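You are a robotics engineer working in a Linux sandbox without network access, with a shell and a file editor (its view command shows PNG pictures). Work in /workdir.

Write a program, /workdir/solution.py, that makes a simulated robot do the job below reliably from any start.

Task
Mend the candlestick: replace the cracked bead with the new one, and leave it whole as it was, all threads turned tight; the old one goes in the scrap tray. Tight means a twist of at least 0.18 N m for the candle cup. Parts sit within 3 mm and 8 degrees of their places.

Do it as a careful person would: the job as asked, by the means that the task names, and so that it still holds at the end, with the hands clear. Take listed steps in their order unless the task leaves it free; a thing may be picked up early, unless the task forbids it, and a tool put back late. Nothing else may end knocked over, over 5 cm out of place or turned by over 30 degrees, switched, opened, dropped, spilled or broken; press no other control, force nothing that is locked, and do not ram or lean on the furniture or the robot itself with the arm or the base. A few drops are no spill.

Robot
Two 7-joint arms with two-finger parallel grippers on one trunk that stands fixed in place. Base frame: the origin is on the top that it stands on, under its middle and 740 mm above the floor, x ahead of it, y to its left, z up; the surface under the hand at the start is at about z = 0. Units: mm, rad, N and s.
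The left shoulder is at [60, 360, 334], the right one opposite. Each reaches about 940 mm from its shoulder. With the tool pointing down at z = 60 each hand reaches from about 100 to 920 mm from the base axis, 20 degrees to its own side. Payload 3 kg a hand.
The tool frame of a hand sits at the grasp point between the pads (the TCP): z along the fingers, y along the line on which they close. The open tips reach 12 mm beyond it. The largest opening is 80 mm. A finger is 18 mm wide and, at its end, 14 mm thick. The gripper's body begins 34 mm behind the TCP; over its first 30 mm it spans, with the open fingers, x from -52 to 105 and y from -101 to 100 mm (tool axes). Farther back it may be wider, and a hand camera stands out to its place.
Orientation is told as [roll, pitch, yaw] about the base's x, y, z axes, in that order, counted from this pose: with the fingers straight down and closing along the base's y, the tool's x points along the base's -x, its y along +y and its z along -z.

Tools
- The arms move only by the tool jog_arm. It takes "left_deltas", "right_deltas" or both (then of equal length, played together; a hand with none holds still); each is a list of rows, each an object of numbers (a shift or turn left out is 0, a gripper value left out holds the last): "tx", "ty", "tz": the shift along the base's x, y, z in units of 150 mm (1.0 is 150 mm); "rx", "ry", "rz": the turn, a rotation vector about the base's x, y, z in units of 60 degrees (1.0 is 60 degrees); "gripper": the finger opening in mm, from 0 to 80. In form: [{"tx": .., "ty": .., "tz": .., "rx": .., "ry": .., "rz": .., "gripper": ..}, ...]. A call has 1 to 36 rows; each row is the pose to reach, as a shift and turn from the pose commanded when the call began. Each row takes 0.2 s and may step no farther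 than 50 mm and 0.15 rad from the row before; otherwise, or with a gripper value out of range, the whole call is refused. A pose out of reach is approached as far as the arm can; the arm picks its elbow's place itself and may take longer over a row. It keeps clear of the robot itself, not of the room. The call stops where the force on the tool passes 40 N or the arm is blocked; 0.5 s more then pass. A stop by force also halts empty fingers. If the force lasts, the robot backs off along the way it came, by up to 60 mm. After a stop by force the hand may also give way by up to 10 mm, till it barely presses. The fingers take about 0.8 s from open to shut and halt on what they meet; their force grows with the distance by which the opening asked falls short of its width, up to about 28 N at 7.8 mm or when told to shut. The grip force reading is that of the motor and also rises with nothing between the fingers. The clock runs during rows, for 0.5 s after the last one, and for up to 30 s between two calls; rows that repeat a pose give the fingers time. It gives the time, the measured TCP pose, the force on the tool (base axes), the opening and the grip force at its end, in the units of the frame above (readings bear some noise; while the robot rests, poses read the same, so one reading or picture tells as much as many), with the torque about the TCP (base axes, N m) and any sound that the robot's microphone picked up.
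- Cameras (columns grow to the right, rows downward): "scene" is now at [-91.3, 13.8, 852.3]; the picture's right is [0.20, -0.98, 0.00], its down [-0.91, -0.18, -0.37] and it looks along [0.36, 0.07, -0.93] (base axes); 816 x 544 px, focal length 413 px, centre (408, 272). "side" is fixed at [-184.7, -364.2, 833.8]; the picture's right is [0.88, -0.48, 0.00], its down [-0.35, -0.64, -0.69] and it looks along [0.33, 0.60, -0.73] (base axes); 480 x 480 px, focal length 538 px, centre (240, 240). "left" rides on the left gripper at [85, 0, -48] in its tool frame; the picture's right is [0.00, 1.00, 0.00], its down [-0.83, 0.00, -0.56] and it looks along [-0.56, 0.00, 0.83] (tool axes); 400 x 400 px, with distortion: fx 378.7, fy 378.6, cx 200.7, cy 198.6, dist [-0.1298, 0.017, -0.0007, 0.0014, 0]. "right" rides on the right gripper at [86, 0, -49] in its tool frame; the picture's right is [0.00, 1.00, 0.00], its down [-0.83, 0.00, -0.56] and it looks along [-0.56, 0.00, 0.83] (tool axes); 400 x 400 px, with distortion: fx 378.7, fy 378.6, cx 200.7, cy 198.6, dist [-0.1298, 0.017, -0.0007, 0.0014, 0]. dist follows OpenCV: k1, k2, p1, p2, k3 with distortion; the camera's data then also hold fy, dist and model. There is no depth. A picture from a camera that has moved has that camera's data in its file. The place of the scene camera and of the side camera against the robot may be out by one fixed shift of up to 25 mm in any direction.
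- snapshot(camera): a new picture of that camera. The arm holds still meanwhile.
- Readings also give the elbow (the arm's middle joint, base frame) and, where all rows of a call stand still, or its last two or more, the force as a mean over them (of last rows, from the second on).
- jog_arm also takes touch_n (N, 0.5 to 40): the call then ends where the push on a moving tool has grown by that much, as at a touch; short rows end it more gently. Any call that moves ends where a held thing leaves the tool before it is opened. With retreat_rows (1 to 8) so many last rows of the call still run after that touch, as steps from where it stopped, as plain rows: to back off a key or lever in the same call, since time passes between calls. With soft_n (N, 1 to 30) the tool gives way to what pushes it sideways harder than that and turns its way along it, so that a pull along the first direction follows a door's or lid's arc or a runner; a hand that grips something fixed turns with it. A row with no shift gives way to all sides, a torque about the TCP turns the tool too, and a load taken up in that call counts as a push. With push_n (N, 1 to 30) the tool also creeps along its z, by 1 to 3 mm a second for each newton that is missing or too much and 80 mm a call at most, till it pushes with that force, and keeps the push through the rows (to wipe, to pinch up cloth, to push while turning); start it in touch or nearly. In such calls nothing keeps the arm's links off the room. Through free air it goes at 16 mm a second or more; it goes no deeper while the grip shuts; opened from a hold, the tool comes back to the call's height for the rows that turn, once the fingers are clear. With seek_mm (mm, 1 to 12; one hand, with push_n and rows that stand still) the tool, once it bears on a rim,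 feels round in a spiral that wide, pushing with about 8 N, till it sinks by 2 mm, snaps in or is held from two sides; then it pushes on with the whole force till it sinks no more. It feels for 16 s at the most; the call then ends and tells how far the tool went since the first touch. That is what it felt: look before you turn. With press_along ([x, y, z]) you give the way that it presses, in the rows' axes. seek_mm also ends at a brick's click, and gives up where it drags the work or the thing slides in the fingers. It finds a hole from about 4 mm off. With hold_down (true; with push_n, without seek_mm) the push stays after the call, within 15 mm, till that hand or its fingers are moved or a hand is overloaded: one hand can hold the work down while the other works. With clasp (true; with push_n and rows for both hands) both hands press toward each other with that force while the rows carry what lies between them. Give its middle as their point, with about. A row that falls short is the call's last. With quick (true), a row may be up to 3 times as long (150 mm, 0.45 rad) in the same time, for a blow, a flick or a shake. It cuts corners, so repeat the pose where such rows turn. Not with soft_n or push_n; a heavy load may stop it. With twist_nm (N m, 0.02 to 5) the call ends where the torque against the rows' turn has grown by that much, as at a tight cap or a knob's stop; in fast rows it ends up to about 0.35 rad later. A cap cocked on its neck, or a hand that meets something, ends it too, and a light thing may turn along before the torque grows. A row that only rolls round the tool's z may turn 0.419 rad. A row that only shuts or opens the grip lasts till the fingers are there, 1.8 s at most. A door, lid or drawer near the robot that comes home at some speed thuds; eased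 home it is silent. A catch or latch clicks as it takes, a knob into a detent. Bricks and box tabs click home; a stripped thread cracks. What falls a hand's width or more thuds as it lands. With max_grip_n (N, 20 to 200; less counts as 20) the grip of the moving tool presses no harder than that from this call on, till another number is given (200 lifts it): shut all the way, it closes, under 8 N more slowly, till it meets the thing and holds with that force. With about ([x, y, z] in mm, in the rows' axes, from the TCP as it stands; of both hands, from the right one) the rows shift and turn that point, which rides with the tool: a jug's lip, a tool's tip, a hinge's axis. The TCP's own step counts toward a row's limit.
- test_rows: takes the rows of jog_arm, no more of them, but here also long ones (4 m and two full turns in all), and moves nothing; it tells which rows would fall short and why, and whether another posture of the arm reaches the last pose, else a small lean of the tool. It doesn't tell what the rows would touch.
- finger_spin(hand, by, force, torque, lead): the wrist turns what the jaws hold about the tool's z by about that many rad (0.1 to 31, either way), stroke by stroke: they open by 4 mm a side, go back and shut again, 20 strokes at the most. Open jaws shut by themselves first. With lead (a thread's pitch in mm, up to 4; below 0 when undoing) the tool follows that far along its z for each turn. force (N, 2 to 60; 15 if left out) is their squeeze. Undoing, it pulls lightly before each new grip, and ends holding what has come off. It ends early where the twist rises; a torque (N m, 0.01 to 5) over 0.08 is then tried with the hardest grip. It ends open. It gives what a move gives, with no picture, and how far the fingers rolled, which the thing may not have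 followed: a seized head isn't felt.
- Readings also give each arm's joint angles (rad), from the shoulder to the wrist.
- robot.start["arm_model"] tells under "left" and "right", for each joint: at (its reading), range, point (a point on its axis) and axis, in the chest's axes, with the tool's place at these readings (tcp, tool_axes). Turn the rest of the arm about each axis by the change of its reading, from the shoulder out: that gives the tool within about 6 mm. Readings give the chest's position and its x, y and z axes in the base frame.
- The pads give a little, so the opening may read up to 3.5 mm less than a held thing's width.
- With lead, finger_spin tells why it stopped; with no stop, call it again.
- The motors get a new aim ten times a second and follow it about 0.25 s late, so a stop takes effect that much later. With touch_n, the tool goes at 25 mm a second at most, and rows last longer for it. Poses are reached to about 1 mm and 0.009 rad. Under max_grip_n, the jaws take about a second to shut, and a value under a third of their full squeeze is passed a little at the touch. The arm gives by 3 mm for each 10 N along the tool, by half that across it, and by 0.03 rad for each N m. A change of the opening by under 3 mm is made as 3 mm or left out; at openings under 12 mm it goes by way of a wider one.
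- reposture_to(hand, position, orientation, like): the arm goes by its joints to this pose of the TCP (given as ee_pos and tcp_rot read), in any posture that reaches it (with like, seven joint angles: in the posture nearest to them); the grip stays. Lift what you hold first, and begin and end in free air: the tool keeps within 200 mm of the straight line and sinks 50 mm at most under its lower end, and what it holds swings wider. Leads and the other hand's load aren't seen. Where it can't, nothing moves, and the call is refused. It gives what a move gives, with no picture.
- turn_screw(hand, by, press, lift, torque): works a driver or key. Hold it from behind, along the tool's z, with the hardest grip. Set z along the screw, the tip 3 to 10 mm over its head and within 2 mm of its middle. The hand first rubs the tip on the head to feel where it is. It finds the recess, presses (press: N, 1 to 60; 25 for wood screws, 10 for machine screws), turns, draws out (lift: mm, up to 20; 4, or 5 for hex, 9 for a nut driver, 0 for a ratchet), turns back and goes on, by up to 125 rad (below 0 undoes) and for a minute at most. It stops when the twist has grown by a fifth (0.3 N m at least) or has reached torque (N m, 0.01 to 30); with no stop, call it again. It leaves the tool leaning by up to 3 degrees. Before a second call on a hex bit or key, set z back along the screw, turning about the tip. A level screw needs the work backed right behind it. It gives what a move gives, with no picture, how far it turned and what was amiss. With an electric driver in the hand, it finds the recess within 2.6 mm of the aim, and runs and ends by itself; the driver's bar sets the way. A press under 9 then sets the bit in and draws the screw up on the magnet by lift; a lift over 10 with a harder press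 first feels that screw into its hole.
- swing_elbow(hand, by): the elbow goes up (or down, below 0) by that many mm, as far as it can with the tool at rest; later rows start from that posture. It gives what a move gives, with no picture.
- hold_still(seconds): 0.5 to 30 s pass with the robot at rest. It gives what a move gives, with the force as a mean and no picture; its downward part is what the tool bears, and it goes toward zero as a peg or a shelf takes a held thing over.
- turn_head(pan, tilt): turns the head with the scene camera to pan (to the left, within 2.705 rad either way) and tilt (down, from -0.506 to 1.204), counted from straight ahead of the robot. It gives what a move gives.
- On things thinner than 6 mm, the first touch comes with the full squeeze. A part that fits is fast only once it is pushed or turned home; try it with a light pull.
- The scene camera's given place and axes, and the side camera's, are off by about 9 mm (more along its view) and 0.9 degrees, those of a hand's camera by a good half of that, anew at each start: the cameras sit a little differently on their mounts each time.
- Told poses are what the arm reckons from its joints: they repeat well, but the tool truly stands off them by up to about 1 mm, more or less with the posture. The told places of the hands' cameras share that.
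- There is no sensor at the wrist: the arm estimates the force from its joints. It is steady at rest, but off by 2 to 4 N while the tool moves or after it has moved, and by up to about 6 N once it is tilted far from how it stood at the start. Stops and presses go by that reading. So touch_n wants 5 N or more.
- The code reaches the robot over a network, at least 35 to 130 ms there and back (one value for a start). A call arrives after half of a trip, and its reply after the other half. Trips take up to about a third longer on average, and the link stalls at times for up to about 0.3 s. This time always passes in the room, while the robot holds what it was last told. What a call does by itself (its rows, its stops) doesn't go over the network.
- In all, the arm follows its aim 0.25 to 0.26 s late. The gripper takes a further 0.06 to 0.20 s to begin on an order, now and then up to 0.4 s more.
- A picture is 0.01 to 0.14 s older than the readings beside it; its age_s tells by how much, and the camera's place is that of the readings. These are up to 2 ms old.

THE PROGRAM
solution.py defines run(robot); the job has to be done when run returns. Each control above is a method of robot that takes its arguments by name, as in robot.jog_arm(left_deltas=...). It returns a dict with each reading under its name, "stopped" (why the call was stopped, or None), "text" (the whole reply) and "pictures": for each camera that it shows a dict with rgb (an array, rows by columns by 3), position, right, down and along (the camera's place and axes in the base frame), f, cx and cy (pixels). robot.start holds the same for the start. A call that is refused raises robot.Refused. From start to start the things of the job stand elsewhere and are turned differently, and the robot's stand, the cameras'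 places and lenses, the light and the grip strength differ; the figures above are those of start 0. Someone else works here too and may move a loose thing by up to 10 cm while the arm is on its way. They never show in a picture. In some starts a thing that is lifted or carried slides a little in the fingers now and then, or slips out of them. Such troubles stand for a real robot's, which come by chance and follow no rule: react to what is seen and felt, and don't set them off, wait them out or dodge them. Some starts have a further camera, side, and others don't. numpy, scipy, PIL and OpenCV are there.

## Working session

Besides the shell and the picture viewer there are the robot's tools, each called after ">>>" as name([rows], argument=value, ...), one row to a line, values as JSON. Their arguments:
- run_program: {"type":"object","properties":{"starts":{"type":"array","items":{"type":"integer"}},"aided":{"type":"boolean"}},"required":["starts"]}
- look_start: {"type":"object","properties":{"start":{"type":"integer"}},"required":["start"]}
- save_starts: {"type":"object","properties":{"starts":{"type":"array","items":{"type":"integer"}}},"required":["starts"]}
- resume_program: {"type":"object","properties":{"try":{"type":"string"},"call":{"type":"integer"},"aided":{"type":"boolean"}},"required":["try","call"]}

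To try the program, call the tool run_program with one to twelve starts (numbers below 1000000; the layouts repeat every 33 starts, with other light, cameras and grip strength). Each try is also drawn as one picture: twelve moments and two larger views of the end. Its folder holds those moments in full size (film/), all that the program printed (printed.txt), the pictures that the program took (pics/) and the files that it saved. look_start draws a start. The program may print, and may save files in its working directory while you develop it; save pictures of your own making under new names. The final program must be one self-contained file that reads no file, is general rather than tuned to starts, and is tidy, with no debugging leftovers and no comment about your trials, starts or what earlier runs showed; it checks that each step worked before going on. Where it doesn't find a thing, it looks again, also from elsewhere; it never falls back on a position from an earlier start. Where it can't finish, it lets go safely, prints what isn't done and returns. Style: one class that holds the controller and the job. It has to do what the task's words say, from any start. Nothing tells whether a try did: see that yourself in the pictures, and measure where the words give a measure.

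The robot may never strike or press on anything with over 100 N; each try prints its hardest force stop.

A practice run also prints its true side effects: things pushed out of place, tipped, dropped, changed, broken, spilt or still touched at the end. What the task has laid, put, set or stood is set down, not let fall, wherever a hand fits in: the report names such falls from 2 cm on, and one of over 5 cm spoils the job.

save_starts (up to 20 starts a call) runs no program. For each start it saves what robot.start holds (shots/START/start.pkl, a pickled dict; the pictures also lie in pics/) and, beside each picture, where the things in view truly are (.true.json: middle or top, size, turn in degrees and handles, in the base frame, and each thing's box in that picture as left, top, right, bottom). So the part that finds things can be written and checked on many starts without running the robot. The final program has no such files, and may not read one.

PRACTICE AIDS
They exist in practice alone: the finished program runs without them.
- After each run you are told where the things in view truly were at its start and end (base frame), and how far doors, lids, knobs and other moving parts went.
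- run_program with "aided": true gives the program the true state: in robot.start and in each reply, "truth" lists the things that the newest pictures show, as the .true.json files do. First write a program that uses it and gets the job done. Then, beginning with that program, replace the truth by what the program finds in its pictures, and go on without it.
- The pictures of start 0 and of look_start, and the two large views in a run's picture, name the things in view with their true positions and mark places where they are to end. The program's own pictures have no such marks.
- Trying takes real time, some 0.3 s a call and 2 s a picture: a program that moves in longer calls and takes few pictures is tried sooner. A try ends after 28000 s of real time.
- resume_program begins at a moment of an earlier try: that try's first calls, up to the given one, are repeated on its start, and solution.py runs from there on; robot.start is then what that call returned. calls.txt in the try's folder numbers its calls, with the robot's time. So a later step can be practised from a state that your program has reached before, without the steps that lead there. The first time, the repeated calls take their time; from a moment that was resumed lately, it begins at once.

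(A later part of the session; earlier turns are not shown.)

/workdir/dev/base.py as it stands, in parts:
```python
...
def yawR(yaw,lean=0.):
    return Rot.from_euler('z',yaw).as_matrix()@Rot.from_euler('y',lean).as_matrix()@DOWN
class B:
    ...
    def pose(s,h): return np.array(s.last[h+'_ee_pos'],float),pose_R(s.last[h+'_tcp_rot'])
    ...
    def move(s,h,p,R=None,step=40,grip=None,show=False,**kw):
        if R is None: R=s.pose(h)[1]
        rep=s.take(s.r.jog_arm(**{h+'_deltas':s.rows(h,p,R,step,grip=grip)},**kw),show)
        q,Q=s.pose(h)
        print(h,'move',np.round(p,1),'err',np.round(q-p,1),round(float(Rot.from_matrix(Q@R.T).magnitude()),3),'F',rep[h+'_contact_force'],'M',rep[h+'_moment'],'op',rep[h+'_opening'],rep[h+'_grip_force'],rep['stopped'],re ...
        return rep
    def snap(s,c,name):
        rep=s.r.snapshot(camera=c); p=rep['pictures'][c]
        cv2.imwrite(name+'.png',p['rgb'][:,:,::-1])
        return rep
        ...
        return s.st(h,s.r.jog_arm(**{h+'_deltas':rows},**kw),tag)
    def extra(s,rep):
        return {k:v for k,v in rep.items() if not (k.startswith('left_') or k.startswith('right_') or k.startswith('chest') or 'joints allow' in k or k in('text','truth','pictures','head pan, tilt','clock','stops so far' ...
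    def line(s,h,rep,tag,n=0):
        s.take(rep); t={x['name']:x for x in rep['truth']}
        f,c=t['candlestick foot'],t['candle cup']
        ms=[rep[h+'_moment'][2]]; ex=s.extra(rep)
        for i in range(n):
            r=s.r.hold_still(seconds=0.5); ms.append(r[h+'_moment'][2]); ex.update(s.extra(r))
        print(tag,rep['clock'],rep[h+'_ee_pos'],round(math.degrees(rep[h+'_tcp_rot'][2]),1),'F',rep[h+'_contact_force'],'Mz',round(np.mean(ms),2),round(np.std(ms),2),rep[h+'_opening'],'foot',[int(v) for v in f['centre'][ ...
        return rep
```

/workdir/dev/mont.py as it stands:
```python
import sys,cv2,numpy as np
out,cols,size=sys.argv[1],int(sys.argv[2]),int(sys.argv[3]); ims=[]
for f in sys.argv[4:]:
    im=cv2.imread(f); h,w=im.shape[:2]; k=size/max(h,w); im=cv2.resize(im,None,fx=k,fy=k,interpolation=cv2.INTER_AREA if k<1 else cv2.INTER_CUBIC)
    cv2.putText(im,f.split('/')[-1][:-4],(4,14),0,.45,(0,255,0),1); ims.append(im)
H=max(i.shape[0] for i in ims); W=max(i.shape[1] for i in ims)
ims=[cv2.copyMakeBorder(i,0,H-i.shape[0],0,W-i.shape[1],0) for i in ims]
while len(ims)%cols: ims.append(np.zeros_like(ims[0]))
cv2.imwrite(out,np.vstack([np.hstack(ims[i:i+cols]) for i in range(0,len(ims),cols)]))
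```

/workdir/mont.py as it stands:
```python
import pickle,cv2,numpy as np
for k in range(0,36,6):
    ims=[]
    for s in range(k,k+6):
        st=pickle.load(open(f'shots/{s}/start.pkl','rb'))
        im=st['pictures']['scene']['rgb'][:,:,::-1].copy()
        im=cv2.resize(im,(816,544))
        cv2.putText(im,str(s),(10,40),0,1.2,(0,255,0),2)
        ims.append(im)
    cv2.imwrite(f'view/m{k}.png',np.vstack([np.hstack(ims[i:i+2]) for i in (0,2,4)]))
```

>>> run_program(starts=[0], aided=true)

```text
start 0: the program ran to its end; ended at 440 s after 411 calls; force stops 0; side effects: none; picture: runs/006_start0/film.png
truly, at the start (base frame, mm): candlestick foot middle [265.0, 124.0, 81.0], turned -122.0 degrees; large bead middle [265.0, 124.0, 51.0], turned -122.0 degrees; bead middle [84.0, 128.0, 18.0], turned 9.0 degrees; flat bead middle [265.0, 124.0, 117.0], turned -122.0 degrees; small bead middle [265.0, 124.0, 140.0], turned -122.0 degrees; candle cup middle [265.0, 124.0, 173.0], turned -122.0 degrees; cracked bead middle [265.0, 124.0, 90.0], turned -122.0 degrees; scrap tray top [172.0, -121.0, 4.0], turned 148.0 degrees; candlestick leaflet middle [471.0, 207.0, 133.0], turned -96.0 degrees
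truly, at the end (base frame, mm): candlestick foot middle [265.0, 124.0, 81.0], turned -125.0 degrees; large bead middle [265.0, 124.0, 51.0], turned -125.0 degrees; bead middle [84.0, 128.0, 18.0], turned 9.0 degrees; flat bead middle [265.0, 124.0, 117.0], turned -126.0 degrees; small bead middle [265.0, 124.0, 140.0], turned -126.0 degrees; candle cup middle [265.0, 124.0, 173.0], turned -109.0 degrees; cracked bead middle [265.0, 124.0, 90.0], turned -125.0 degrees; scrap tray top [172.0, -121.0, 4.0], turned 148.0 degrees; candlestick leaflet middle [471.0, 207.0, 133.0], turned -96.0 degrees; scrap tray middle [172.0, -121.0, 12.0], turned 148.0 degrees
o 238.2 [264.6, 124.5, 180.3] 82.1 F [1.7, 0.2, 11.0] Mz 0.08 0.09 29.5 foot [265, 125] -123 cup 173 -142 0 rel -19 
do 247.9 [264.8, 124.6, 180.2] 78.3 F [1.6, -0.9, 10.1] Mz 0.06 0.08 29.5 foot [265, 125] -124 cup 173 -145 0 rel -21 
do 257.6 [264.7, 124.9, 180.2] 74.7 F [0.9, 0.3, 11.4] Mz 0.25 0.09 29.5 foot [265, 125] -124 cup 173 -148 0 rel -24 
do 267.3 [264.6, 125.0, 179.9] 71.2 F [1.0, -2.1, 12.9] Mz 0.12 0.09 29.5 foot [265, 125] -125 cup 173 -150 0 rel -25 
do 276.9 [264.4, 124.7, 179.5] 67.5 F [0.0, -3.1, 14.7] Mz 0.19 0.09 29.7 foot [265, 125] -125 cup 173 -152 0 rel -27 
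do 286.6 [264.4, 124.7, 179.1] 63.7 F [1.3, -0.6, 11.7] Mz 0.2 0.05 29.7 foot [265, 125] -126 cup 173 -153 0 rel -27 
do 296.3 [264.9, 124.5, 178.6] 60.3 F [1.3, 0.3, 11.9] Mz 0.15 0.06 29.5 foot [265, 124] -127 cup 173 -154 0 rel -27 
do 305.9 [264.9, 124.7, 178.2] 56.4 F [0.5, -0.5, 11.5] Mz 0.04 0.06 29.5 foot [265, 124] -127 cup 173 -155 0 rel -28 
do 315.5 [265.4, 124.8, 178.1] 52.9 F [0.6, 2.6, 10.7] Mz 0.19 0.06 29.5 foot [265, 124] -127 cup 173 -155 0 rel -28 
do 325.1 [265.2, 124.7, 177.8] 49.5 F [0.7, -1.9, 11.5] Mz 0.2 0.09 29.5 foot [265, 124] -127 cup 173 -156 0 rel -29 
do 334.7 [264.7, 124.6, 177.4] 46.3 F [-0.1, 1.7, 11.3] Mz 0.24 0.08 29.7 foot [265, 124] -128 cup 173 -157 0 rel -29 
do 344.4 [264.7, 124.6, 177.2] 42.1 F [0.0, -0.4, 12.7] Mz 0.22 0.11 29.8 foot [265, 124] -129 cup 173 -158 0 rel -29 
undo 354.1 [265.4, 124.1, 177.2] 48.4 F [2.5, 1.2, 11.1] Mz -0.05 0.07 29.7 foot [266, 124] -126 cup 173 -155 0 rel -29 
undo 363.7 [265.4, 124.1, 177.2] 55.1 F [0.0, -0.5, 13.6] Mz -0.06 0.12 29.5 foot [266, 124] -125 cup 173 -154 0 rel -29 
undo 373.3 [265.4, 124.2, 177.2] 62.4 F [0.7, -0.8, 12.0] Mz 0.13 0.07 29.5 foot [266, 124] -125 cup 173 -146 0 rel -21 
undo 382.9 [265.3, 124.4, 177.2] 69.9 F [1.6, -1.9, 12.2] Mz 0.1 0.08 29.5 foot [266, 124] -125 cup 173 -139 0 rel -14 
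undo 392.5 [265.3, 124.4, 177.2] 77.0 F [0.3, -0.2, 10.7] Mz 0.14 0.04 29.5 foot [266, 124] -125 cup 173 -132 0 rel -7 
undo 402.1 [265.3, 124.6, 177.2] 84.4 F [0.1, -2.2, 13.5] Mz 0.16 0.03 29.5 foot [266, 124] -125 cup 173 -124 0 rel 1 
undo 411.8 [265.4, 124.7, 177.3] 91.8 F [1.1, 0.5, 12.3] Mz -0.01 0.02 29.5 foot [265, 124] -125 cup 173 -117 0 rel 8 
undo 421.4 [265.3, 124.8, 177.3] 98.9 F [1.4, -0.2, 12.8] Mz 0.07 0.01 29.5 foot [265, 124] -125 cup 173 -110 0 rel 15 
open 431.4 [265.3, 124.9, 177.3] 99.0 F [0.7, 1.1, -0.3] Mz 0.1 0.0 60.4 foot [265, 124] -125 cup 173 -109 0 rel 16
```

```bash
cd /workdir/runs/006_start0; cut -c1-200 printed.txt | head -32
```

```text
right move [265 124 330] err [-0.1  0.2 -0.2] 0.006 F [0.7, -0.1, -1.3] M [0.17, 0.05, 0.07] op 80.0 0.1 None [0.859, -0.068, 0.307, 2.152, 0.021, 1.049, -0.649]
right move [265 124 230] err [0.6 0.5 0.4] 0.005 F [1.3, -0.1, -0.8] M [0.05, 0.23, 0.04] op 80.0 0.0 None [0.853, 0.075, 0.318, 2.262, -0.031, 0.813, -0.609]
right move [265 124 182] err [-1.1 -1.3 -0.5] 0.006 F [-0.3, 0.9, -0.8] M [0.04, 0.21, 0.17] op 80.0 0.0 None [0.857, 0.161, 0.314, 2.304, -0.079, 0.686, -0.567]
[0.18, 0.18, 0.18, 0.18, 0.17, 0.18, 0.18, 0.18, 0.17, 0.18, 0.18, 0.17, 0.17, 0.18, 0.17, 0.17, 0.17, 0.17, 0.17, 0.18]
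[0.18, 0.18, 0.18, 0.18, 0.17, 0.18, 0.18, 0.17, 0.18, 0.18]
close 35.9 [264.3, 123.3, 181.5] 102.8 F [1.4, 0.6, -0.4] Mz 0.16 0.0 29.5 foot [265, 124] -122 cup 173 -122 0 rel 0 
push 45.9 [264.5, 123.6, 181.4] 102.8 F [-1.4, -4.1, 11.1] Mz 0.16 0.01 29.5 foot [265, 124] -122 cup 173 -122 0 rel 0 
undo 55.5 [264.6, 123.8, 181.4] 106.1 F [0.8, -4.4, 12.6] Mz 0.19 0.03 29.5 foot [265, 124] -122 cup 173 -119 0 rel 3 
undo 65.1 [264.9, 124.1, 181.3] 109.6 F [1.6, -0.1, 12.0] Mz 0.02 0.02 29.5 foot [265, 124] -122 cup 173 -115 0 rel 7 
undo 74.7 [265.0, 124.1, 181.3] 113.6 F [1.9, -0.6, 11.9] Mz 0.07 0.03 29.5 foot [265, 125] -122 cup 173 -111 0 rel 11 
undo 84.3 [265.0, 124.3, 181.3] 117.1 F [1.2, -0.6, 11.9] Mz 0.1 0.01 29.5 foot [265, 125] -122 cup 173 -108 0 rel 14 
undo 94.0 [264.9, 124.4, 181.3] 120.8 F [1.7, 0.3, 11.5] Mz 0.25 0.02 29.5 foot [265, 125] -122 cup 173 -104 0 rel 18 
undo 103.6 [265.1, 124.6, 181.3] 124.4 F [1.0, -0.9, 13.2] Mz 0.16 0.02 29.5 foot [265, 125] -122 cup 173 -101 0 rel 21 
undo 113.2 [265.1, 124.7, 181.3] 127.9 F [0.6, -0.7, 11.5] Mz 0.2 0.01 29.5 foot [265, 125] -122 cup 173 -97 0 rel 25 
do 122.8 [265.1, 124.8, 181.3] 124.6 F [0.7, -0.3, 10.5] Mz 0.24 0.02 29.5 foot [265, 125] -122 cup 173 -100 0 rel 22 
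do 132.4 [265.0, 124.8, 181.2] 121.2 F [0.5, -0.1, 11.0] Mz 0.17 0.01 29.5 foot [265, 125] -122 cup 173 -104 0 rel 18 
do 142.1 [264.9, 124.9, 181.2] 117.1 F [2.5, -1.1, 12.6] Mz 0.26 0.01 29.5 foot [265, 125] -122 cup 173 -108 0 rel 14 
do 151.7 [264.8, 125.0, 181.1] 113.7 F [2.9, -0.3, 13.8] Mz 0.14 0.02 29.5 foot [265, 125] -122 cup 173 -111 0 rel 11 
do 161.3 [264.8, 124.9, 181.0] 110.5 F [-0.5, -1.7, 12.6] Mz 0.14 0.01 29.5 foot [265, 125] -122 cup 173 -115 0 rel 7 
do 170.9 [264.8, 124.9, 181.0] 106.8 F [0.2, 3.9, 11.1] Mz 0.06 0.05 29.5 foot [265, 125] -122 cup 173 -118 0 rel 4 
do 180.5 [264.8, 124.8, 180.9] 102.9 F [1.2, 1.2, 12.2] Mz 0.23 0.03 29.5 foot [265, 125] -122 cup 173 -122 0 rel 0 
do 190.2 [264.8, 124.8, 180.8] 99.5 F [0.8, 2.3, 11.9] Mz 0.16 0.05 29.5 foot [265, 125] -122 cup 173 -125 0 rel -3 
do 199.8 [264.6, 124.5, 180.7] 96.1 F [-1.1, -1.5, 12.4] Mz 0.16 0.05 29.5 foot [265, 125] -122 cup 173 -129 0 rel -7 
do 209.4 [264.6, 124.6, 180.7] 92.4 F [1.5, -0.5, 11.5] Mz 0.23 0.05 29.5 foot [265, 125] -122 cup 173 -132 0 rel -10 
do 219.0 [264.7, 124.5, 180.6] 88.9 F [1.6, 2.4, 11.4] Mz -0.01 0.07 29.5 foot [265, 125] -123 cup 173 -136 0 rel -13 
do 228.6 [264.6, 124.4, 180.4] 85.5 F [1.5, -1.1, 11.3] Mz 0.06 0.07 29.5 foot [265, 125] -123 cup 173 -139 0 rel -16 
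do 238.2 [264.6, 124.5, 180.3] 82.1 F [1.7, 0.2, 11.0] Mz 0.08 0.09 29.5 foot [265, 125] -123 cup 173 -142 0 rel -19 
do 247.9 [264.8, 124.6, 180.2] 78.3 F [1.6, -0.9, 10.1] Mz 0.06 0.08 29.5 foot [265, 125] -124 cup 173 -145 0 rel -21 
do 257.6 [264.7, 124.9, 180.2] 74.7 F [0.9, 0.3, 11.4] Mz 0.25 0.09 29.5 foot [265, 125] -124 cup 173 -148 0 rel -24 
do 267.3 [264.6, 125.0, 179.9] 71.2 F [1.0, -2.1, 12.9] Mz 0.12 0.09 29.5 foot [265, 125] -125 cup 173 -150 0 rel -25 
do 276.9 [264.4, 124.7, 179.5] 67.5 F [0.0, -3.1, 14.7] Mz 0.19 0.09 29.7 foot [265, 125] -125 cup 173 -152 0 rel -27 
do 286.6 [264.4, 124.7, 179.1] 63.7 F [1.3, -0.6, 11.7] Mz 0.2 0.05 29.7 foot [265, 125] -126 cup 173 -153 0 rel -27 
```

```bash
cd /workdir; cat > dev/e5.py <<'E'
def run(robot):
    b=B(robot); h='right'
    def jog(rows,tag,n=0,**kw): b.line(h,robot.jog_arm(right_deltas=rows,**kw),tag,n)
    for k in range(8): jog([dict(rz=-0.02*i) for i in range(1,4)],'do30',push_n=30)
    for k in range(4): jog([dict(rz=-0.04*i) for i in range(1,4)],'do30',push_n=30)
    jog([dict(gripper=60)],'open')
E
cat dev/base.py dev/e5.py > solution.py
```

```text
(no output)
```

>>> resume_program(try="005_start0", call=42, aided=true)

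```text
start 0: the program ran to its end; ended at 67 s after 13 calls; force stops 0; side effects: none; picture: runs/007_start0/film.png
truly, at the start (base frame, mm): candlestick foot middle [265.0, 124.0, 81.0], turned -122.0 degrees; large bead middle [265.0, 124.0, 51.0], turned -122.0 degrees; bead middle [84.0, 128.0, 18.0], turned 9.0 degrees; flat bead middle [265.0, 124.0, 117.0], turned -122.0 degrees; small bead middle [265.0, 124.0, 140.0], turned -122.0 degrees; candle cup middle [265.0, 124.0, 173.0], turned -122.0 degrees; cracked bead middle [265.0, 124.0, 90.0], turned -122.0 degrees; scrap tray top [172.0, -121.0, 4.0], turned 148.0 degrees; candlestick leaflet middle [471.0, 207.0, 133.0], turned -96.0 degrees
truly, at the end (base frame, mm): candlestick foot middle [266.0, 125.0, 81.0], turned -122.0 degrees; large bead middle [266.0, 125.0, 51.0], turned -123.0 degrees; bead middle [84.0, 128.0, 18.0], turned 9.0 degrees; flat bead middle [265.0, 125.0, 117.0], turned -125.0 degrees; small bead middle [265.0, 125.0, 140.0], turned -125.0 degrees; candle cup middle [266.0, 125.0, 173.0], turned 168.0 degrees; cracked bead middle [265.0, 125.0, 90.0], turned -124.0 degrees; scrap tray top [172.0, -121.0, 4.0], turned 148.0 degrees; candlestick leaflet middle [471.0, 207.0, 133.0], turned -96.0 degrees; scrap tray middle [172.0, -121.0, 12.0], turned 148.0 degrees
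do30 51.9 [265.2, 125.7, 170.2] 63.3 F [-1.4, 2.3, 16.9] Mz 0.13 0.0 29.5 foot [265, 125] -122 cup 173 -144 0 rel -22 
do30 53.0 [265.4, 125.7, 165.1] 60.4 F [-2.0, -4.7, 26.5] Mz 0.51 0.0 29.5 foot [265, 125] -122 cup 173 -145 0 rel -23 
do30 54.2 [265.4, 126.1, 161.2] 56.7 F [1.7, 2.5, 20.6] Mz 0.6 0.0 29.4 foot [265, 125] -122 cup 173 -146 0 rel -24 
do30 55.4 [265.5, 126.5, 159.6] 52.8 F [-0.1, -2.4, 29.9] Mz 0.35 0.0 29.1 foot [265, 125] -122 cup 173 -149 0 rel -27 
do30 56.5 [265.6, 126.5, 159.6] 48.9 F [-1.7, -1.8, 30.0] Mz 0.39 0.0 29.1 foot [265, 125] -122 cup 173 -153 0 rel -31 
do30 57.7 [265.6, 126.5, 159.5] 45.4 F [-1.4, -2.6, 29.8] Mz 0.29 0.0 29.1 foot [265, 125] -122 cup 173 -156 0 rel -34 
do30 58.9 [265.7, 126.5, 159.5] 42.0 F [0.8, -2.2, 29.6] Mz 0.27 0.0 28.9 foot [265, 125] -122 cup 173 -159 0 rel -37 
do30 60.0 [265.7, 126.5, 159.5] 38.2 F [-0.2, -1.8, 31.1] Mz 0.35 0.0 28.9 foot [265, 125] -122 cup 173 -163 0 rel -41 
do30 61.2 [265.7, 126.4, 159.5] 31.2 F [0.0, -2.0, 29.5] Mz 0.28 0.0 28.9 foot [265, 125] -122 cup 173 -170 0 rel -48 
do30 62.4 [265.8, 126.4, 159.5] 23.9 F [0.2, -2.5, 29.9] Mz 0.18 0.0 28.9 foot [265, 125] -122 cup 173 -178 0 rel -56 
do30 63.5 [265.8, 126.3, 159.5] 17.1 F [0.0, -1.5, 29.3] Mz 0.39 0.0 28.9 foot [265, 125] -122 cup 173 176 0 rel -62 
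do30 64.7 [265.8, 126.3, 159.4] 9.9 F [0.6, -4.9, 30.7] Mz 0.3 0.0 28.9 foot [265, 126] -122 cup 173 168 0 rel -70 
open 66.8 [265.9, 126.2, 159.5] 9.9 F [0.5, 0.7, -1.2] Mz 0.09 0.0 59.8 foot [266, 125] -122 cup 173 168 0 rel -70
```

```bash
cd /workdir; python3 - <<'E'
s=open('dev/base.py').read()
i=s.index('    def extra'); j=s.index('    def line')
s=s[:i]+'''    def extra(s,rep):
        return {l:1 for l in rep['text'].split('\\n') if not (l.startswith(('left_','right_','chest','head pan','clock','stops so far')) or 'joints allow' in l)}
'''+s[j:]
open('dev/base.py','w').write(s)
E
cat > dev/e5.py <<'E'
def run(robot):
    b=B(robot); h='right'
    def jog(rows,tag,n=0,**kw): b.line(h,robot.jog_arm(right_deltas=rows,**kw),tag,n)
    for k in range(6): jog([dict(rz=-0.02*i) for i in range(1,4)],'do30',push_n=30)
    b.snap(h,'a1')
    jog([dict(gripper=60)],'open')
    b.move(h,[265,125,184],step=10)
    jog([dict(gripper=0)],'close')
    jog([{}]*5,'push',push_n=12)
    for k in range(12): jog([dict(rz=-0.04*i) for i in range(1,4)],'do12',push_n=12)
    jog([dict(tz=0.02*i) for i in range(1,8)],'lift')
    b.snap(h,'a2')
    jog([dict(tz=-0.02*i) for i in range(1,8)],'lower',touch_n=6)
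    jog([dict(gripper=60)],'open')
E
cat dev/base.py dev/e5.py > solution.py
```

```text
(no output)
```

>>> resume_program(try="005_start0", call=42, aided=true)

```text
start 0: the program ran to its end; ended at 83 s after 27 calls; force stops 0; side effects: none; picture: runs/008_start0/film.png
truly, at the start (base frame, mm): candlestick foot middle [265.0, 124.0, 81.0], turned -122.0 degrees; large bead middle [265.0, 124.0, 51.0], turned -122.0 degrees; bead middle [84.0, 128.0, 18.0], turned 9.0 degrees; flat bead middle [265.0, 124.0, 117.0], turned -122.0 degrees; small bead middle [265.0, 124.0, 140.0], turned -122.0 degrees; candle cup middle [265.0, 124.0, 173.0], turned -122.0 degrees; cracked bead middle [265.0, 124.0, 90.0], turned -122.0 degrees; scrap tray top [172.0, -121.0, 4.0], turned 148.0 degrees; candlestick leaflet middle [471.0, 207.0, 133.0], turned -96.0 degrees
truly, at the end (base frame, mm): candlestick foot middle [279.0, 119.0, 81.0], turned -147.0 degrees; large bead middle [279.0, 119.0, 51.0], turned -148.0 degrees; bead middle [84.0, 128.0, 18.0], turned 9.0 degrees; flat bead middle [279.0, 119.0, 117.0], turned -148.0 degrees; small bead middle [279.0, 119.0, 140.0], turned -149.0 degrees; candle cup middle [279.0, 119.0, 173.0], turned 178.0 degrees; cracked bead middle [279.0, 119.0, 90.0], turned -148.0 degrees; scrap tray top [172.0, -121.0, 4.0], turned 148.0 degrees; candlestick leaflet middle [471.0, 207.0, 133.0], turned -96.0 degrees; scrap tray middle [172.0, -121.0, 12.0], turned 148.0 degrees
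67, 125] -122 cup 173 -156 0 rel -34 
right move [265 125 184] err [ -1.1  -3.5 -15. ] 0.012 F [1.1, 0.9, -2.2] M [0.01, 0.18, -0.08] op 60.0 0.0 None [0.934, 0.178, 0.236, 2.316, -0.072, 0.653, 0.429]
close 62.2 [263.7, 121.7, 168.8] 45.4 F [0.3, 1.9, -2.2] Mz -0.09 0.0 29.7 foot [267, 125] -122 cup 173 -156 0 rel -34 
push 63.8 [263.9, 122.3, 169.2] 45.4 F [-2.1, -5.2, 13.6] Mz 0.03 0.0 29.7 foot [267, 125] -122 cup 173 -156 0 rel -34 
do12 64.9 [263.4, 123.2, 168.1] 38.4 F [-0.8, -1.6, 11.5] Mz 0.21 0.0 29.7 foot [267, 125] -123 cup 173 -157 0 rel -34 
do12 66.1 [262.7, 123.0, 167.2] 31.5 F [-2.1, 1.1, 10.0] Mz 0.26 0.0 29.5 foot [267, 125] -123 cup 173 -157 0 rel -34 
do12 67.2 [263.2, 123.6, 166.0] 24.2 F [-3.5, 0.9, 11.2] Mz 0.48 0.0 29.5 foot [268, 125] -124 cup 173 -158 0 rel -34 
do12 68.4 [264.5, 123.9, 165.2] 16.8 F [2.0, 3.2, 9.0] Mz 0.21 0.0 29.5 foot [270, 125] -126 cup 173 -161 0 rel -35 
do12 69.6 [263.6, 123.9, 165.3] 10.0 F [-0.8, 4.6, 12.2] Mz 0.45 0.0 29.4 foot [270, 125] -127 cup 173 -162 0 rel -35 
do12 70.8 [265.2, 123.0, 165.2] 2.5 F [4.2, -0.5, 12.0] Mz 0.55 0.0 29.4 foot [272, 123] -132 cup 173 -166 0 rel -34 
do12 71.9 [263.6, 124.1, 164.4] -4.5 F [-0.5, 1.8, 11.2] Mz 0.39 0.0 29.4 foot [272, 123] -132 cup 173 -167 0 rel -35 
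do12 73.1 [264.9, 124.5, 164.4] -12.4 F [2.1, 6.3, 11.4] Mz 0.19 0.0 29.1 foot [275, 122] -135 cup 173 -170 0 rel -35 
do12 74.2 [266.4, 123.2, 163.3] -19.5 F [5.2, 1.5, 12.4] Mz 0.23 0.0 28.9 foot [276, 119] -140 cup 173 -175 0 rel -35 
do12 75.4 [265.1, 123.1, 162.1] -27.0 F [3.1, 1.0, 9.2] Mz 0.23 0.0 28.6 foot [276, 117] -142 cup 173 -177 0 rel -35 
do12 76.8 [261.2, 125.7, 162.5] -33.0 F [-0.1, 1.7, -0.5] Mz 0.16 0.0 0.0 foot [279, 115] -143 cup 175 -177 3 rel -34 {'stopped in row 3 (right hand): the held thing left the tool; the commanded pose is now the measured one': 1}
do12 78.0 [262.1, 128.6, 161.2] -40.1 F [-0.5, 4.7, 10.4] Mz 0.05 0.0 0.0 foot [280, 116] -147 cup 174 178 2 rel -35 
lift 80.0 [261.3, 125.9, 175.1] -40.2 F [-0.5, 1.7, -2.7] Mz -0.02 0.0 0.0 foot [281, 116] -147 cup 175 178 2 rel -35 
lower 81.3 [261.1, 126.7, 172.9] -40.2 F [-1.7, 2.7, -1.3] Mz 0.15 0.0 0.0 foot [281, 117] -147 cup 174 178 2 rel -35 {"stopped in row 4 (right hand): the force on the tool changed by as much as was asked; the commanded pose now lies on the row's line, as far along as the tool got": 1}
open 82.5 [262.1, 125.1, 172.3] -40.7 F [0.0, 0.3, -1.4] Mz 0.14 0.0 59.8 foot [279, 119] -147 cup 173 178 0 rel -35
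```

```bash
cd /workdir/runs/008_start0; head -9 printed.txt | cut -c1-250; python3 ../../dev/mont.py ../../view/a.png 4 400 a1.png a2.png
```

```text
do30 51.9 [265.2, 125.7, 170.2] 63.3 F [-1.4, 2.3, 16.9] Mz 0.13 0.0 29.5 foot [265, 125] -122 cup 173 -144 0 rel -22 
do30 53.0 [265.4, 125.7, 165.1] 60.4 F [-2.0, -4.7, 26.5] Mz 0.51 0.0 29.5 foot [265, 125] -122 cup 173 -145 0 rel -23 
do30 54.2 [265.4, 126.1, 161.2] 56.7 F [1.7, 2.5, 20.6] Mz 0.6 0.0 29.4 foot [265, 125] -122 cup 173 -146 0 rel -24 
do30 55.4 [265.5, 126.5, 159.6] 52.8 F [-0.1, -2.4, 29.9] Mz 0.35 0.0 29.1 foot [265, 125] -122 cup 173 -149 0 rel -27 
do30 56.5 [265.6, 126.5, 159.6] 48.9 F [-1.7, -1.8, 30.0] Mz 0.39 0.0 29.1 foot [265, 125] -122 cup 173 -153 0 rel -31 
do30 57.7 [265.6, 126.5, 159.5] 45.4 F [-1.4, -2.6, 29.8] Mz 0.29 0.0 29.1 foot [265, 125] -122 cup 173 -156 0 rel -34 
open 59.9 [266.0, 126.9, 159.6] 45.4 F [1.1, 0.6, -0.2] Mz 0.16 0.0 60.0 foot [267, 125] -122 cup 173 -156 0 rel -34 
right move [265 125 184] err [ -1.1  -3.5 -15. ] 0.012 F [1.1, 0.9, -2.2] M [0.01, 0.18, -0.08] op 60.0 0.0 None [0.934, 0.178, 0.236, 2.316, -0.072, 0.653, 0.429]
close 62.2 [263.7, 121.7, 168.8] 45.4 F [0.3, 1.9, -2.2] Mz -0.09 0.0 29.7 foot [267, 125] -122 cup 173 -156 0 rel -34 
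```

View /workdir/view/a.png

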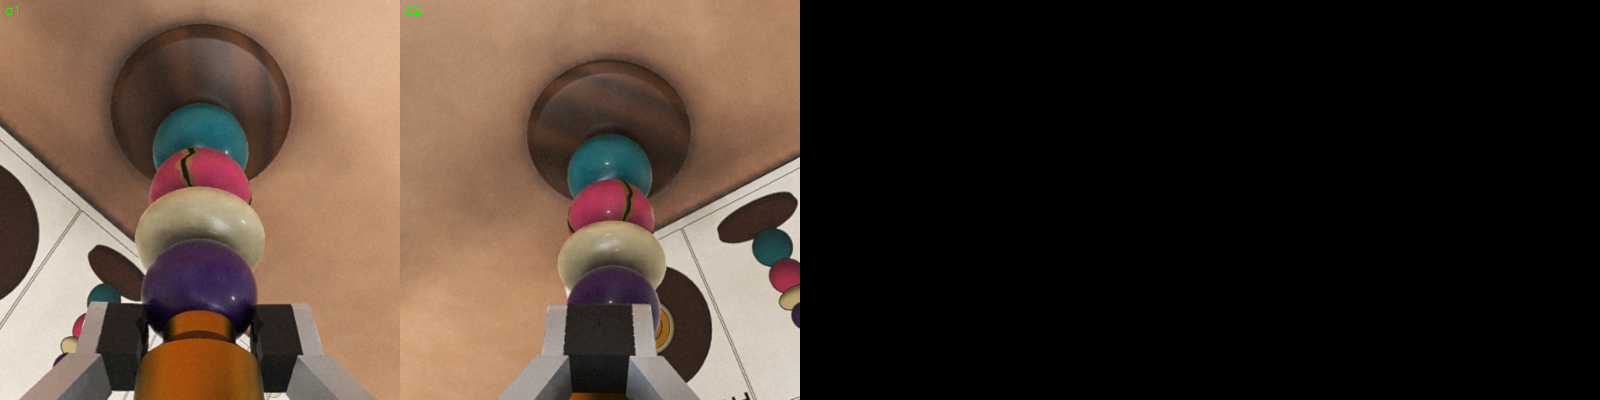

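```bash
cd /workdir; cat >> dev/base.py <<'E'
    def fine(s,h,p,R=None,n=3,tol=0.35):
        if R is None: R=s.pose(h)[1]
        for i in range(n):
            q,Q=s.pose(h)
            if np.linalg.norm(q-p)<tol and Rot.from_matrix(Q@R.T).magnitude()<0.004: break
            s.move(h,p,R)
    def roll(s,by,step=0.4):
        n=int(math.ceil(abs(by)/step)); return [dict(rz=by*i/n/(math.pi/3)) for i in range(1,n+1)]
E
cat > dev/e6.py <<'E'
def run(robot):
    b=B(robot); h='right'
    def jog(rows,tag,n=0,**kw): return b.line(h,robot.jog_arm(right_deltas=rows,**kw),tag,n)
    c=np.array([265.,124,182])
    b.move(h,[265,124,330],yawR(0.3))
    b.move(h,[265,124,230],yawR(0.3))
    b.move(h,c,yawR(0.3),step=15,grip=50); b.fine(h,c,yawR(0.3))
    jog([dict(gripper=0)],'close')
    jog([{}]*3,'push',push_n=14)
    jog(b.roll(0.5,0.1),'undo',push_n=14)
    jog([dict(gripper=48)],'open')
    for k in range(14):
        b.move(h,b.pose(h)[0],yawR(0.3+1.57)) if k else None
        b.move(h,c,yawR(0.3)); b.fine(h,c,yawR(0.3))
        jog([dict(gripper=0)],'close')
        jog(b.roll(math.pi*0.99),'undo')
        if k%2: b.snap(h,f'u{k}')
        jog([dict(gripper=48)],'open')
        c[2]+=0.6
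E
cat dev/base.py dev/e6.py > solution.py
```

```text
(no output)
```

>>> run_program(starts=[0], aided=true)

```text
start 0: the program ran to its end; ended at 188 s after 125 calls; force stops 0; side effects: none; picture: runs/009_start0/film.png
truly, at the start (base frame, mm): candlestick foot middle [265.0, 124.0, 81.0], turned -122.0 degrees; large bead middle [265.0, 124.0, 51.0], turned -122.0 degrees; bead middle [84.0, 128.0, 18.0], turned 9.0 degrees; flat bead middle [265.0, 124.0, 117.0], turned -122.0 degrees; small bead middle [265.0, 124.0, 140.0], turned -122.0 degrees; candle cup middle [265.0, 124.0, 173.0], turned -122.0 degrees; cracked bead middle [265.0, 124.0, 90.0], turned -122.0 degrees; scrap tray top [172.0, -121.0, 4.0], turned 148.0 degrees; candlestick leaflet middle [471.0, 207.0, 133.0], turned -96.0 degrees
truly, at the end (base frame, mm): candlestick foot middle [261.0, 116.0, 81.0], turned -68.0 degrees; large bead middle [261.0, 116.0, 51.0], turned -68.0 degrees; bead middle [84.0, 128.0, 18.0], turned 9.0 degrees; flat bead middle [261.0, 116.0, 118.0], turned -68.0 degrees; small bead middle [261.0, 117.0, 140.0], turned -65.0 degrees; candle cup middle [261.0, 117.0, 176.0], turned -10.0 degrees; cracked bead middle [261.0, 116.0, 90.0], turned -68.0 degrees; scrap tray top [172.0, -121.0, 4.0], turned 148.0 degrees; candlestick leaflet middle [471.0, 207.0, 133.0], turned -96.0 degrees; scrap tray middle [172.0, -121.0, 12.0], turned 148.0 degrees
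 -107 4 rel -38 
open 162.9 [264.9, 124.0, 188.5] -164.6 F [-0.2, 1.2, -0.4] Mz 0.08 0.0 47.7 foot [260, 117] -69 cup 176 -73 0 rel -4 
right move [264.9 124.  188.5] err [ 0.  -0.3 -0.2] 0.006 F [0.9, 2.9, -0.5] M [-0.31, 0.14, 0.2] op 47.7 0.0 None [0.552, 0.171, 0.618, 2.3, -0.15, 0.702, -0.595]
right move [265.  124.  189.2] err [-0.3  0.1 -0.2] 0.005 F [0.5, -0.6, -0.7] M [-0.06, 0.2, 0.22] op 47.7 0.1 None [0.705, 0.157, 0.464, 2.297, -0.106, 0.705, 0.951]
right move [265.  124.  189.2] err [-0.3  0.1 -0.2] 0.003 F [0.5, -0.6, -0.6] M [-0.06, 0.2, 0.21] op 47.7 0.0 None [0.705, 0.157, 0.464, 2.297, -0.106, 0.705, 0.946]
right move [265.  124.  189.2] err [0.5 0.4 0.6] 0.009 F [0.9, -1.1, -0.8] M [0.04, 0.25, 0.18] op 47.7 0.0 None [0.703, 0.157, 0.466, 2.293, -0.105, 0.709, 0.935]
right move [265.  124.  189.2] err [-0.4  0.3 -0.5] 0.003 F [0.4, 0.6, -0.9] M [-0.03, 0.21, 0.15] op 47.7 0.2 None [0.705, 0.157, 0.464, 2.297, -0.106, 0.705, 0.948]
close 172.1 [264.6, 123.6, 188.4] 17.1 F [0.7, -0.9, -1.3] Mz 0.17 0.0 29.5 foot [260, 119] -69 cup 178 -79 0 rel -10 
undo 174.2 [264.4, 123.7, 189.9] -164.6 F [-2.5, -1.8, 1.0] Mz 0.2 0.0 29.5 foot [265, 121] -69 cup 179 99 2 rel 168 
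open 175.2 [264.9, 123.6, 188.8] -164.5 F [0.2, -0.5, -1.3] Mz 0.2 0.0 48.4 foot [261, 117] -69 cup 176 138 0 rel -153 
right move [264.9 123.6 188.8] err [0.  0.2 0.5] 0.012 F [0.2, 0.7, -1.1] M [-0.24, 0.04, 0.24] op 48.4 0.1 None [0.553, 0.171, 0.618, 2.297, -0.159, 0.707, -0.574]
right move [265.  124.  189.8] err [-0.2  0.3 -0.4] 0.006 F [1.1, 0.1, -1.4] M [0.02, 0.2, 0.07] op 48.4 0.0 None [0.7, 0.157, 0.469, 2.297, -0.105, 0.703, 0.939]
right move [265.  124.  189.8] err [-0.3 -0.5  0.3] 0.008 F [1.0, 0.9, -1.5] M [-0.08, 0.22, 0.06] op 48.4 0.1 None [0.7, 0.155, 0.469, 2.293, -0.11, 0.716, 0.942]
right move [265.  124.  189.8] err [ 0.1  0.4 -0.2] 0.005 F [1.6, 1.2, -2.1] M [-0.03, 0.38, 0.21] op 48.4 0.0 None [0.702, 0.159, 0.468, 2.29, -0.112, 0.716, 0.951]
right move [265.  124.  189.8] err [ 0.1  0.2 -0.3] 0.005 F [1.9, 1.8, -2.0] M [-0.08, 0.38, 0.22] op 48.4 0.0 None [0.7, 0.157, 0.469, 2.297, -0.103, 0.703, 0.944]
close 185.1 [265.3, 123.8, 189.4] 17.1 F [1.6, 0.1, -0.9] Mz 0.2 0.0 29.4 foot [260, 119] -69 cup 179 133 0 rel -158 
undo 187.3 [265.4, 123.6, 191.0] -164.7 F [-1.0, -1.9, 1.8] Mz 0.11 0.0 29.4 foot [266, 121] -68 cup 180 -49 0 rel 19 
open 188.3 [265.2, 123.1, 190.0] -164.6 F [0.6, 0.5, -1.2] Mz 0.25 0.0 48.4 foot [261, 116] -68 cup 176 -10 0 rel 58
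```

```bash
cd /workdir/runs/009_start0; head -30 printed.txt | cut -c1-130;  grep -E '^(undo)' printed.txt | cut -c1-170; python3 ../../dev/mont.py ../../view/a.png 4 400 u1.png u3.png u5.png u7.png u9.png u11.png u13.png
```

```text
right move [265 124 330] err [-0.2  0.4 -0.4] 0.007 F [0.8, -0.9, -1.8] M [0.1, 0.21, 0.09] op 80.0 0.1 None [0.791, -0.066, 0.377
right move [265 124 230] err [0.7 0.2 0.4] 0.006 F [0.4, 0.0, -1.3] M [0.06, 0.05, 0.14] op 80.0 0.0 None [0.785, 0.075, 0.384, 2.
right move [265. 124. 182.] err [-0.4 -0.8 -0.5] 0.006 F [0.5, 0.5, -0.9] M [-0.05, 0.23, 0.25] op 49.9 0.0 None [0.792, 0.166, 0.
right move [265. 124. 182.] err [0.4 0.1 0.5] 0.005 F [0.9, -0.1, -1.4] M [0.06, 0.07, 0.12] op 49.9 0.1 None [0.796, 0.166, 0.374
right move [265. 124. 182.] err [-0.5 -0.1 -0.2] 0.008 F [1.2, 0.9, -1.1] M [0.0, 0.03, 0.18] op 49.9 0.0 None [0.792, 0.164, 0.37
right move [265. 124. 182.] err [-0.2  0.2  0.2] 0.006 F [0.8, 1.2, -1.4] M [-0.2, 0.12, 0.08] op 49.9 0.2 None [0.796, 0.166, 0.3
close 8.3 [264.9, 124.3, 182.2] 17.0 F [0.1, 1.7, -1.2] Mz 0.05 0.0 29.5 foot [265, 124] -122 cup 173 -122 0 rel 0 
push 9.4 [265.0, 124.7, 182.2] 17.0 F [-2.9, -3.7, 14.5] Mz 0.03 0.0 29.5 foot [265, 124] -122 cup 173 -122 0 rel 0 
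undo 11.0 [265.1, 124.8, 182.2] 45.3 F [-3.3, -2.2, 13.3] Mz 0.12 0.0 29.5 foot [265, 124] -122 cup 173 -93 0 rel 29 
open 12.6 [265.0, 124.7, 182.2] 45.3 F [-0.2, 0.5, -0.5] Mz 0.18 0.0 47.5 foot [265, 124] -122 cup 173 -93 0 rel 29 
right move [265. 124. 182.] err [-0.1 -0.3 -6.9] 0.008 F [0.9, -0.7, -1.7] M [0.01, 0.25, 0.16] op 47.5 0.1 None [0.789, 0.183, 0.
right move [265. 124. 182.] err [-0.1 -0.4  0.1] 0.007 F [1.3, 0.0, -1.5] M [0.02, 0.29, 0.07] op 47.5 0.0 None [0.785, 0.164, 0.3
right move [265. 124. 182.] err [0.6 0.  0.2] 0.009 F [0.4, 0.1, -1.3] M [0.03, 0.27, 0.01] op 47.5 0.1 None [0.791, 0.168, 0.379,
right move [265. 124. 182.] err [-0.4 -0.2  0.3] 0.003 F [1.0, -0.3, -1.6] M [0.06, 0.33, 0.07] op 47.5 0.1 None [0.785, 0.166, 0.
close 17.4 [264.7, 124.2, 182.4] 17.2 F [1.0, -1.3, -0.8] Mz 0.07 0.0 29.5 foot [265, 124] -122 cup 173 -93 0 rel 29 
undo 19.6 [264.7, 124.2, 182.9] -164.2 F [0.5, -1.5, 0.5] Mz 0.02 0.0 29.5 foot [265, 124] -122 cup 173 85 0 rel -153 
open 20.6 [264.6, 124.3, 181.6] -164.5 F [0.1, 0.2, -1.5] Mz 0.14 0.0 47.5 foot [265, 124] -122 cup 173 85 0 rel -153 
right move [264.6 124.3 181.6] err [ 0.2 -0.4  0.4] 0.003 F [0.7, -0.3, -1.5] M [-0.04, 0.17, 0.1] op 47.5 0.1 None [0.616, 0.182,
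right move [265.  124.  182.6] err [-0.2  0.4 -0.2] 0.004 F [0.9, 1.2, -2.0] M [-0.08, 0.17, 0.07] op 47.5 0.0 None [0.77, 0.168, 
right move [265.  124.  182.6] err [-0.2  0.3 -0.1] 0.002 F [0.9, 1.2, -2.1] M [-0.08, 0.15, 0.07] op 47.5 0.0 None [0.77, 0.168, 
right move [265.  124.  182.6] err [-0.2 -0.8  0. ] 0.002 F [0.6, 0.6, -2.0] M [0.01, 0.09, 0.08] op 47.5 0.0 None [0.768, 0.166, 
right move [265.  124.  182.6] err [0.5 0.2 0.2] 0.002 F [1.1, 0.6, -2.1] M [-0.01, 0.11, 0.05] op 47.5 0.0 None [0.768, 0.168, 0.
close 30.0 [265.5, 124.3, 182.8] 17.3 F [0.7, 2.2, -2.3] Mz 0.07 0.0 29.5 foot [265, 124] -122 cup 173 85 0 rel -153 
undo 32.1 [265.3, 124.3, 183.7] -164.0 F [0.4, -2.2, 0.4] Mz 0.06 0.0 29.5 foot [266, 123] -119 cup 174 -96 0 rel 23 
open 33.2 [265.5, 124.2, 182.7] -164.5 F [0.7, 0.4, -2.2] Mz 0.17 0.0 47.5 foot [266, 123] -119 cup 174 -96 0 rel 23 
right move [265.5 124.2 182.7] err [-0.5  0.6  0.3] 0.005 F [-0.1, 0.3, -1.3] M [0.06, -0.02, 0.16] op 47.5 0.0 None [0.6, 0.183, 
right move [265.  124.  183.2] err [ 0.7 -0.2 -0.2] 0.005 F [0.4, 0.7, -0.5] M [0.03, 0.05, 0.12] op 47.5 0.1 None [0.752, 0.169, 
right move [265.  124.  183.2] err [-0.1 -0.6 -0.3] 0.006 F [0.6, 1.9, -1.3] M [-0.09, 0.08, 0.07] op 47.5 0.1 None [0.75, 0.164, 
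right move [265.  124.  183.2] err [-0.5  0.7  0.8] 0.004 F [0.6, 1.8, -1.6] M [-0.09, 0.05, 0.01] op 47.5 0.0 None [0.754, 0.168,
right move [265.  124.  183.2] err [ 1.  -0.2 -0.5] 0.007 F [0.4, 1.0, -2.0] M [-0.02, 0.23, 0.09] op 47.5 0.1 None [0.752, 0.169,
undo 11.0 [265.1, 124.8, 182.2] 45.3 F [-3.3, -2.2, 13.3] Mz 0.12 0.0 29.5 foot [265, 124] -122 cup 173 -93 0 rel 29 
undo 19.6 [264.7, 124.2, 182.9] -164.2 F [0.5, -1.5, 0.5] Mz 0.02 0.0 29.5 foot [265, 124] -122 cup 173 85 0 rel -153 
undo 32.1 [265.3, 124.3, 183.7] -164.0 F [0.4, -2.2, 0.4] Mz 0.06 0.0 29.5 foot [266, 123] -119 cup 174 -96 0 rel 23 
undo 44.8 [265.1, 123.9, 183.2] -164.3 F [1.9, 0.7, -1.4] Mz 0.12 0.0 29.5 foot [265, 124] -118 cup 175 82 0 rel -160 
undo 57.5 [264.4, 125.1, 183.7] -164.5 F [0.5, 2.8, 0.7] Mz 0.05 0.0 29.4 foot [264, 125] -114 cup 175 -100 0 rel 14 
undo 70.3 [266.4, 122.9, 185.1] -164.3 F [1.2, -3.3, 1.5] Mz 0.13 0.0 29.5 foot [268, 122] -103 cup 176 79 1 rel -178 
undo 84.0 [264.8, 124.4, 185.2] -164.2 F [-3.0, 1.2, 2.5] Mz 0.05 0.0 29.5 foot [261, 123] -79 cup 177 -102 1 rel -23 
undo 98.1 [264.1, 124.6, 188.0] -164.3 F [-3.1, 0.1, 7.6] Mz 0.01 0.0 29.5 foot [263, 123] -75 cup 178 78 4 rel 153 
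undo 111.1 [265.0, 124.7, 189.4] -164.4 F [-3.1, 0.2, 6.1] Mz 0.02 0.0 29.4 foot [265, 123] -74 cup 179 -104 5 rel -30 
undo 122.0 [264.1, 124.3, 189.6] -164.0 F [0.0, 0.2, 2.5] Mz 0.14 0.0 29.4 foot [264, 122] -73 cup 179 79 4 rel 152 
undo 134.7 [265.0, 124.3, 189.6] -164.5 F [-1.7, -0.7, 3.1] Mz 0.1 0.0 29.4 foot [265, 122] -73 cup 179 -103 5 rel -30 
undo 148.4 [265.0, 123.7, 191.0] -164.8 F [-1.6, -1.8, 4.4] Mz 0.17 0.0 29.4 foot [266, 121] -70 cup 180 80 1 rel 150 
undo 161.8 [264.4, 123.7, 189.5] -164.1 F [-1.3, 0.1, 2.1] Mz 0.03 0.0 29.7 foot [265, 121] -69 cup 179 -107 4 rel -38 
undo 174.2 [264.4, 123.7, 189.9] -164.6 F [-2.5, -1.8, 1.0] Mz 0.2 0.0 29.5 foot [265, 121] -69 cup 179 99 2 rel 168 
undo 187.3 [265.4, 123.6, 191.0] -164.7 F [-1.0, -1.9, 1.8] Mz 0.11 0.0 29.4 foot [266, 121] -68 cup 180 -49 0 rel 19 
```

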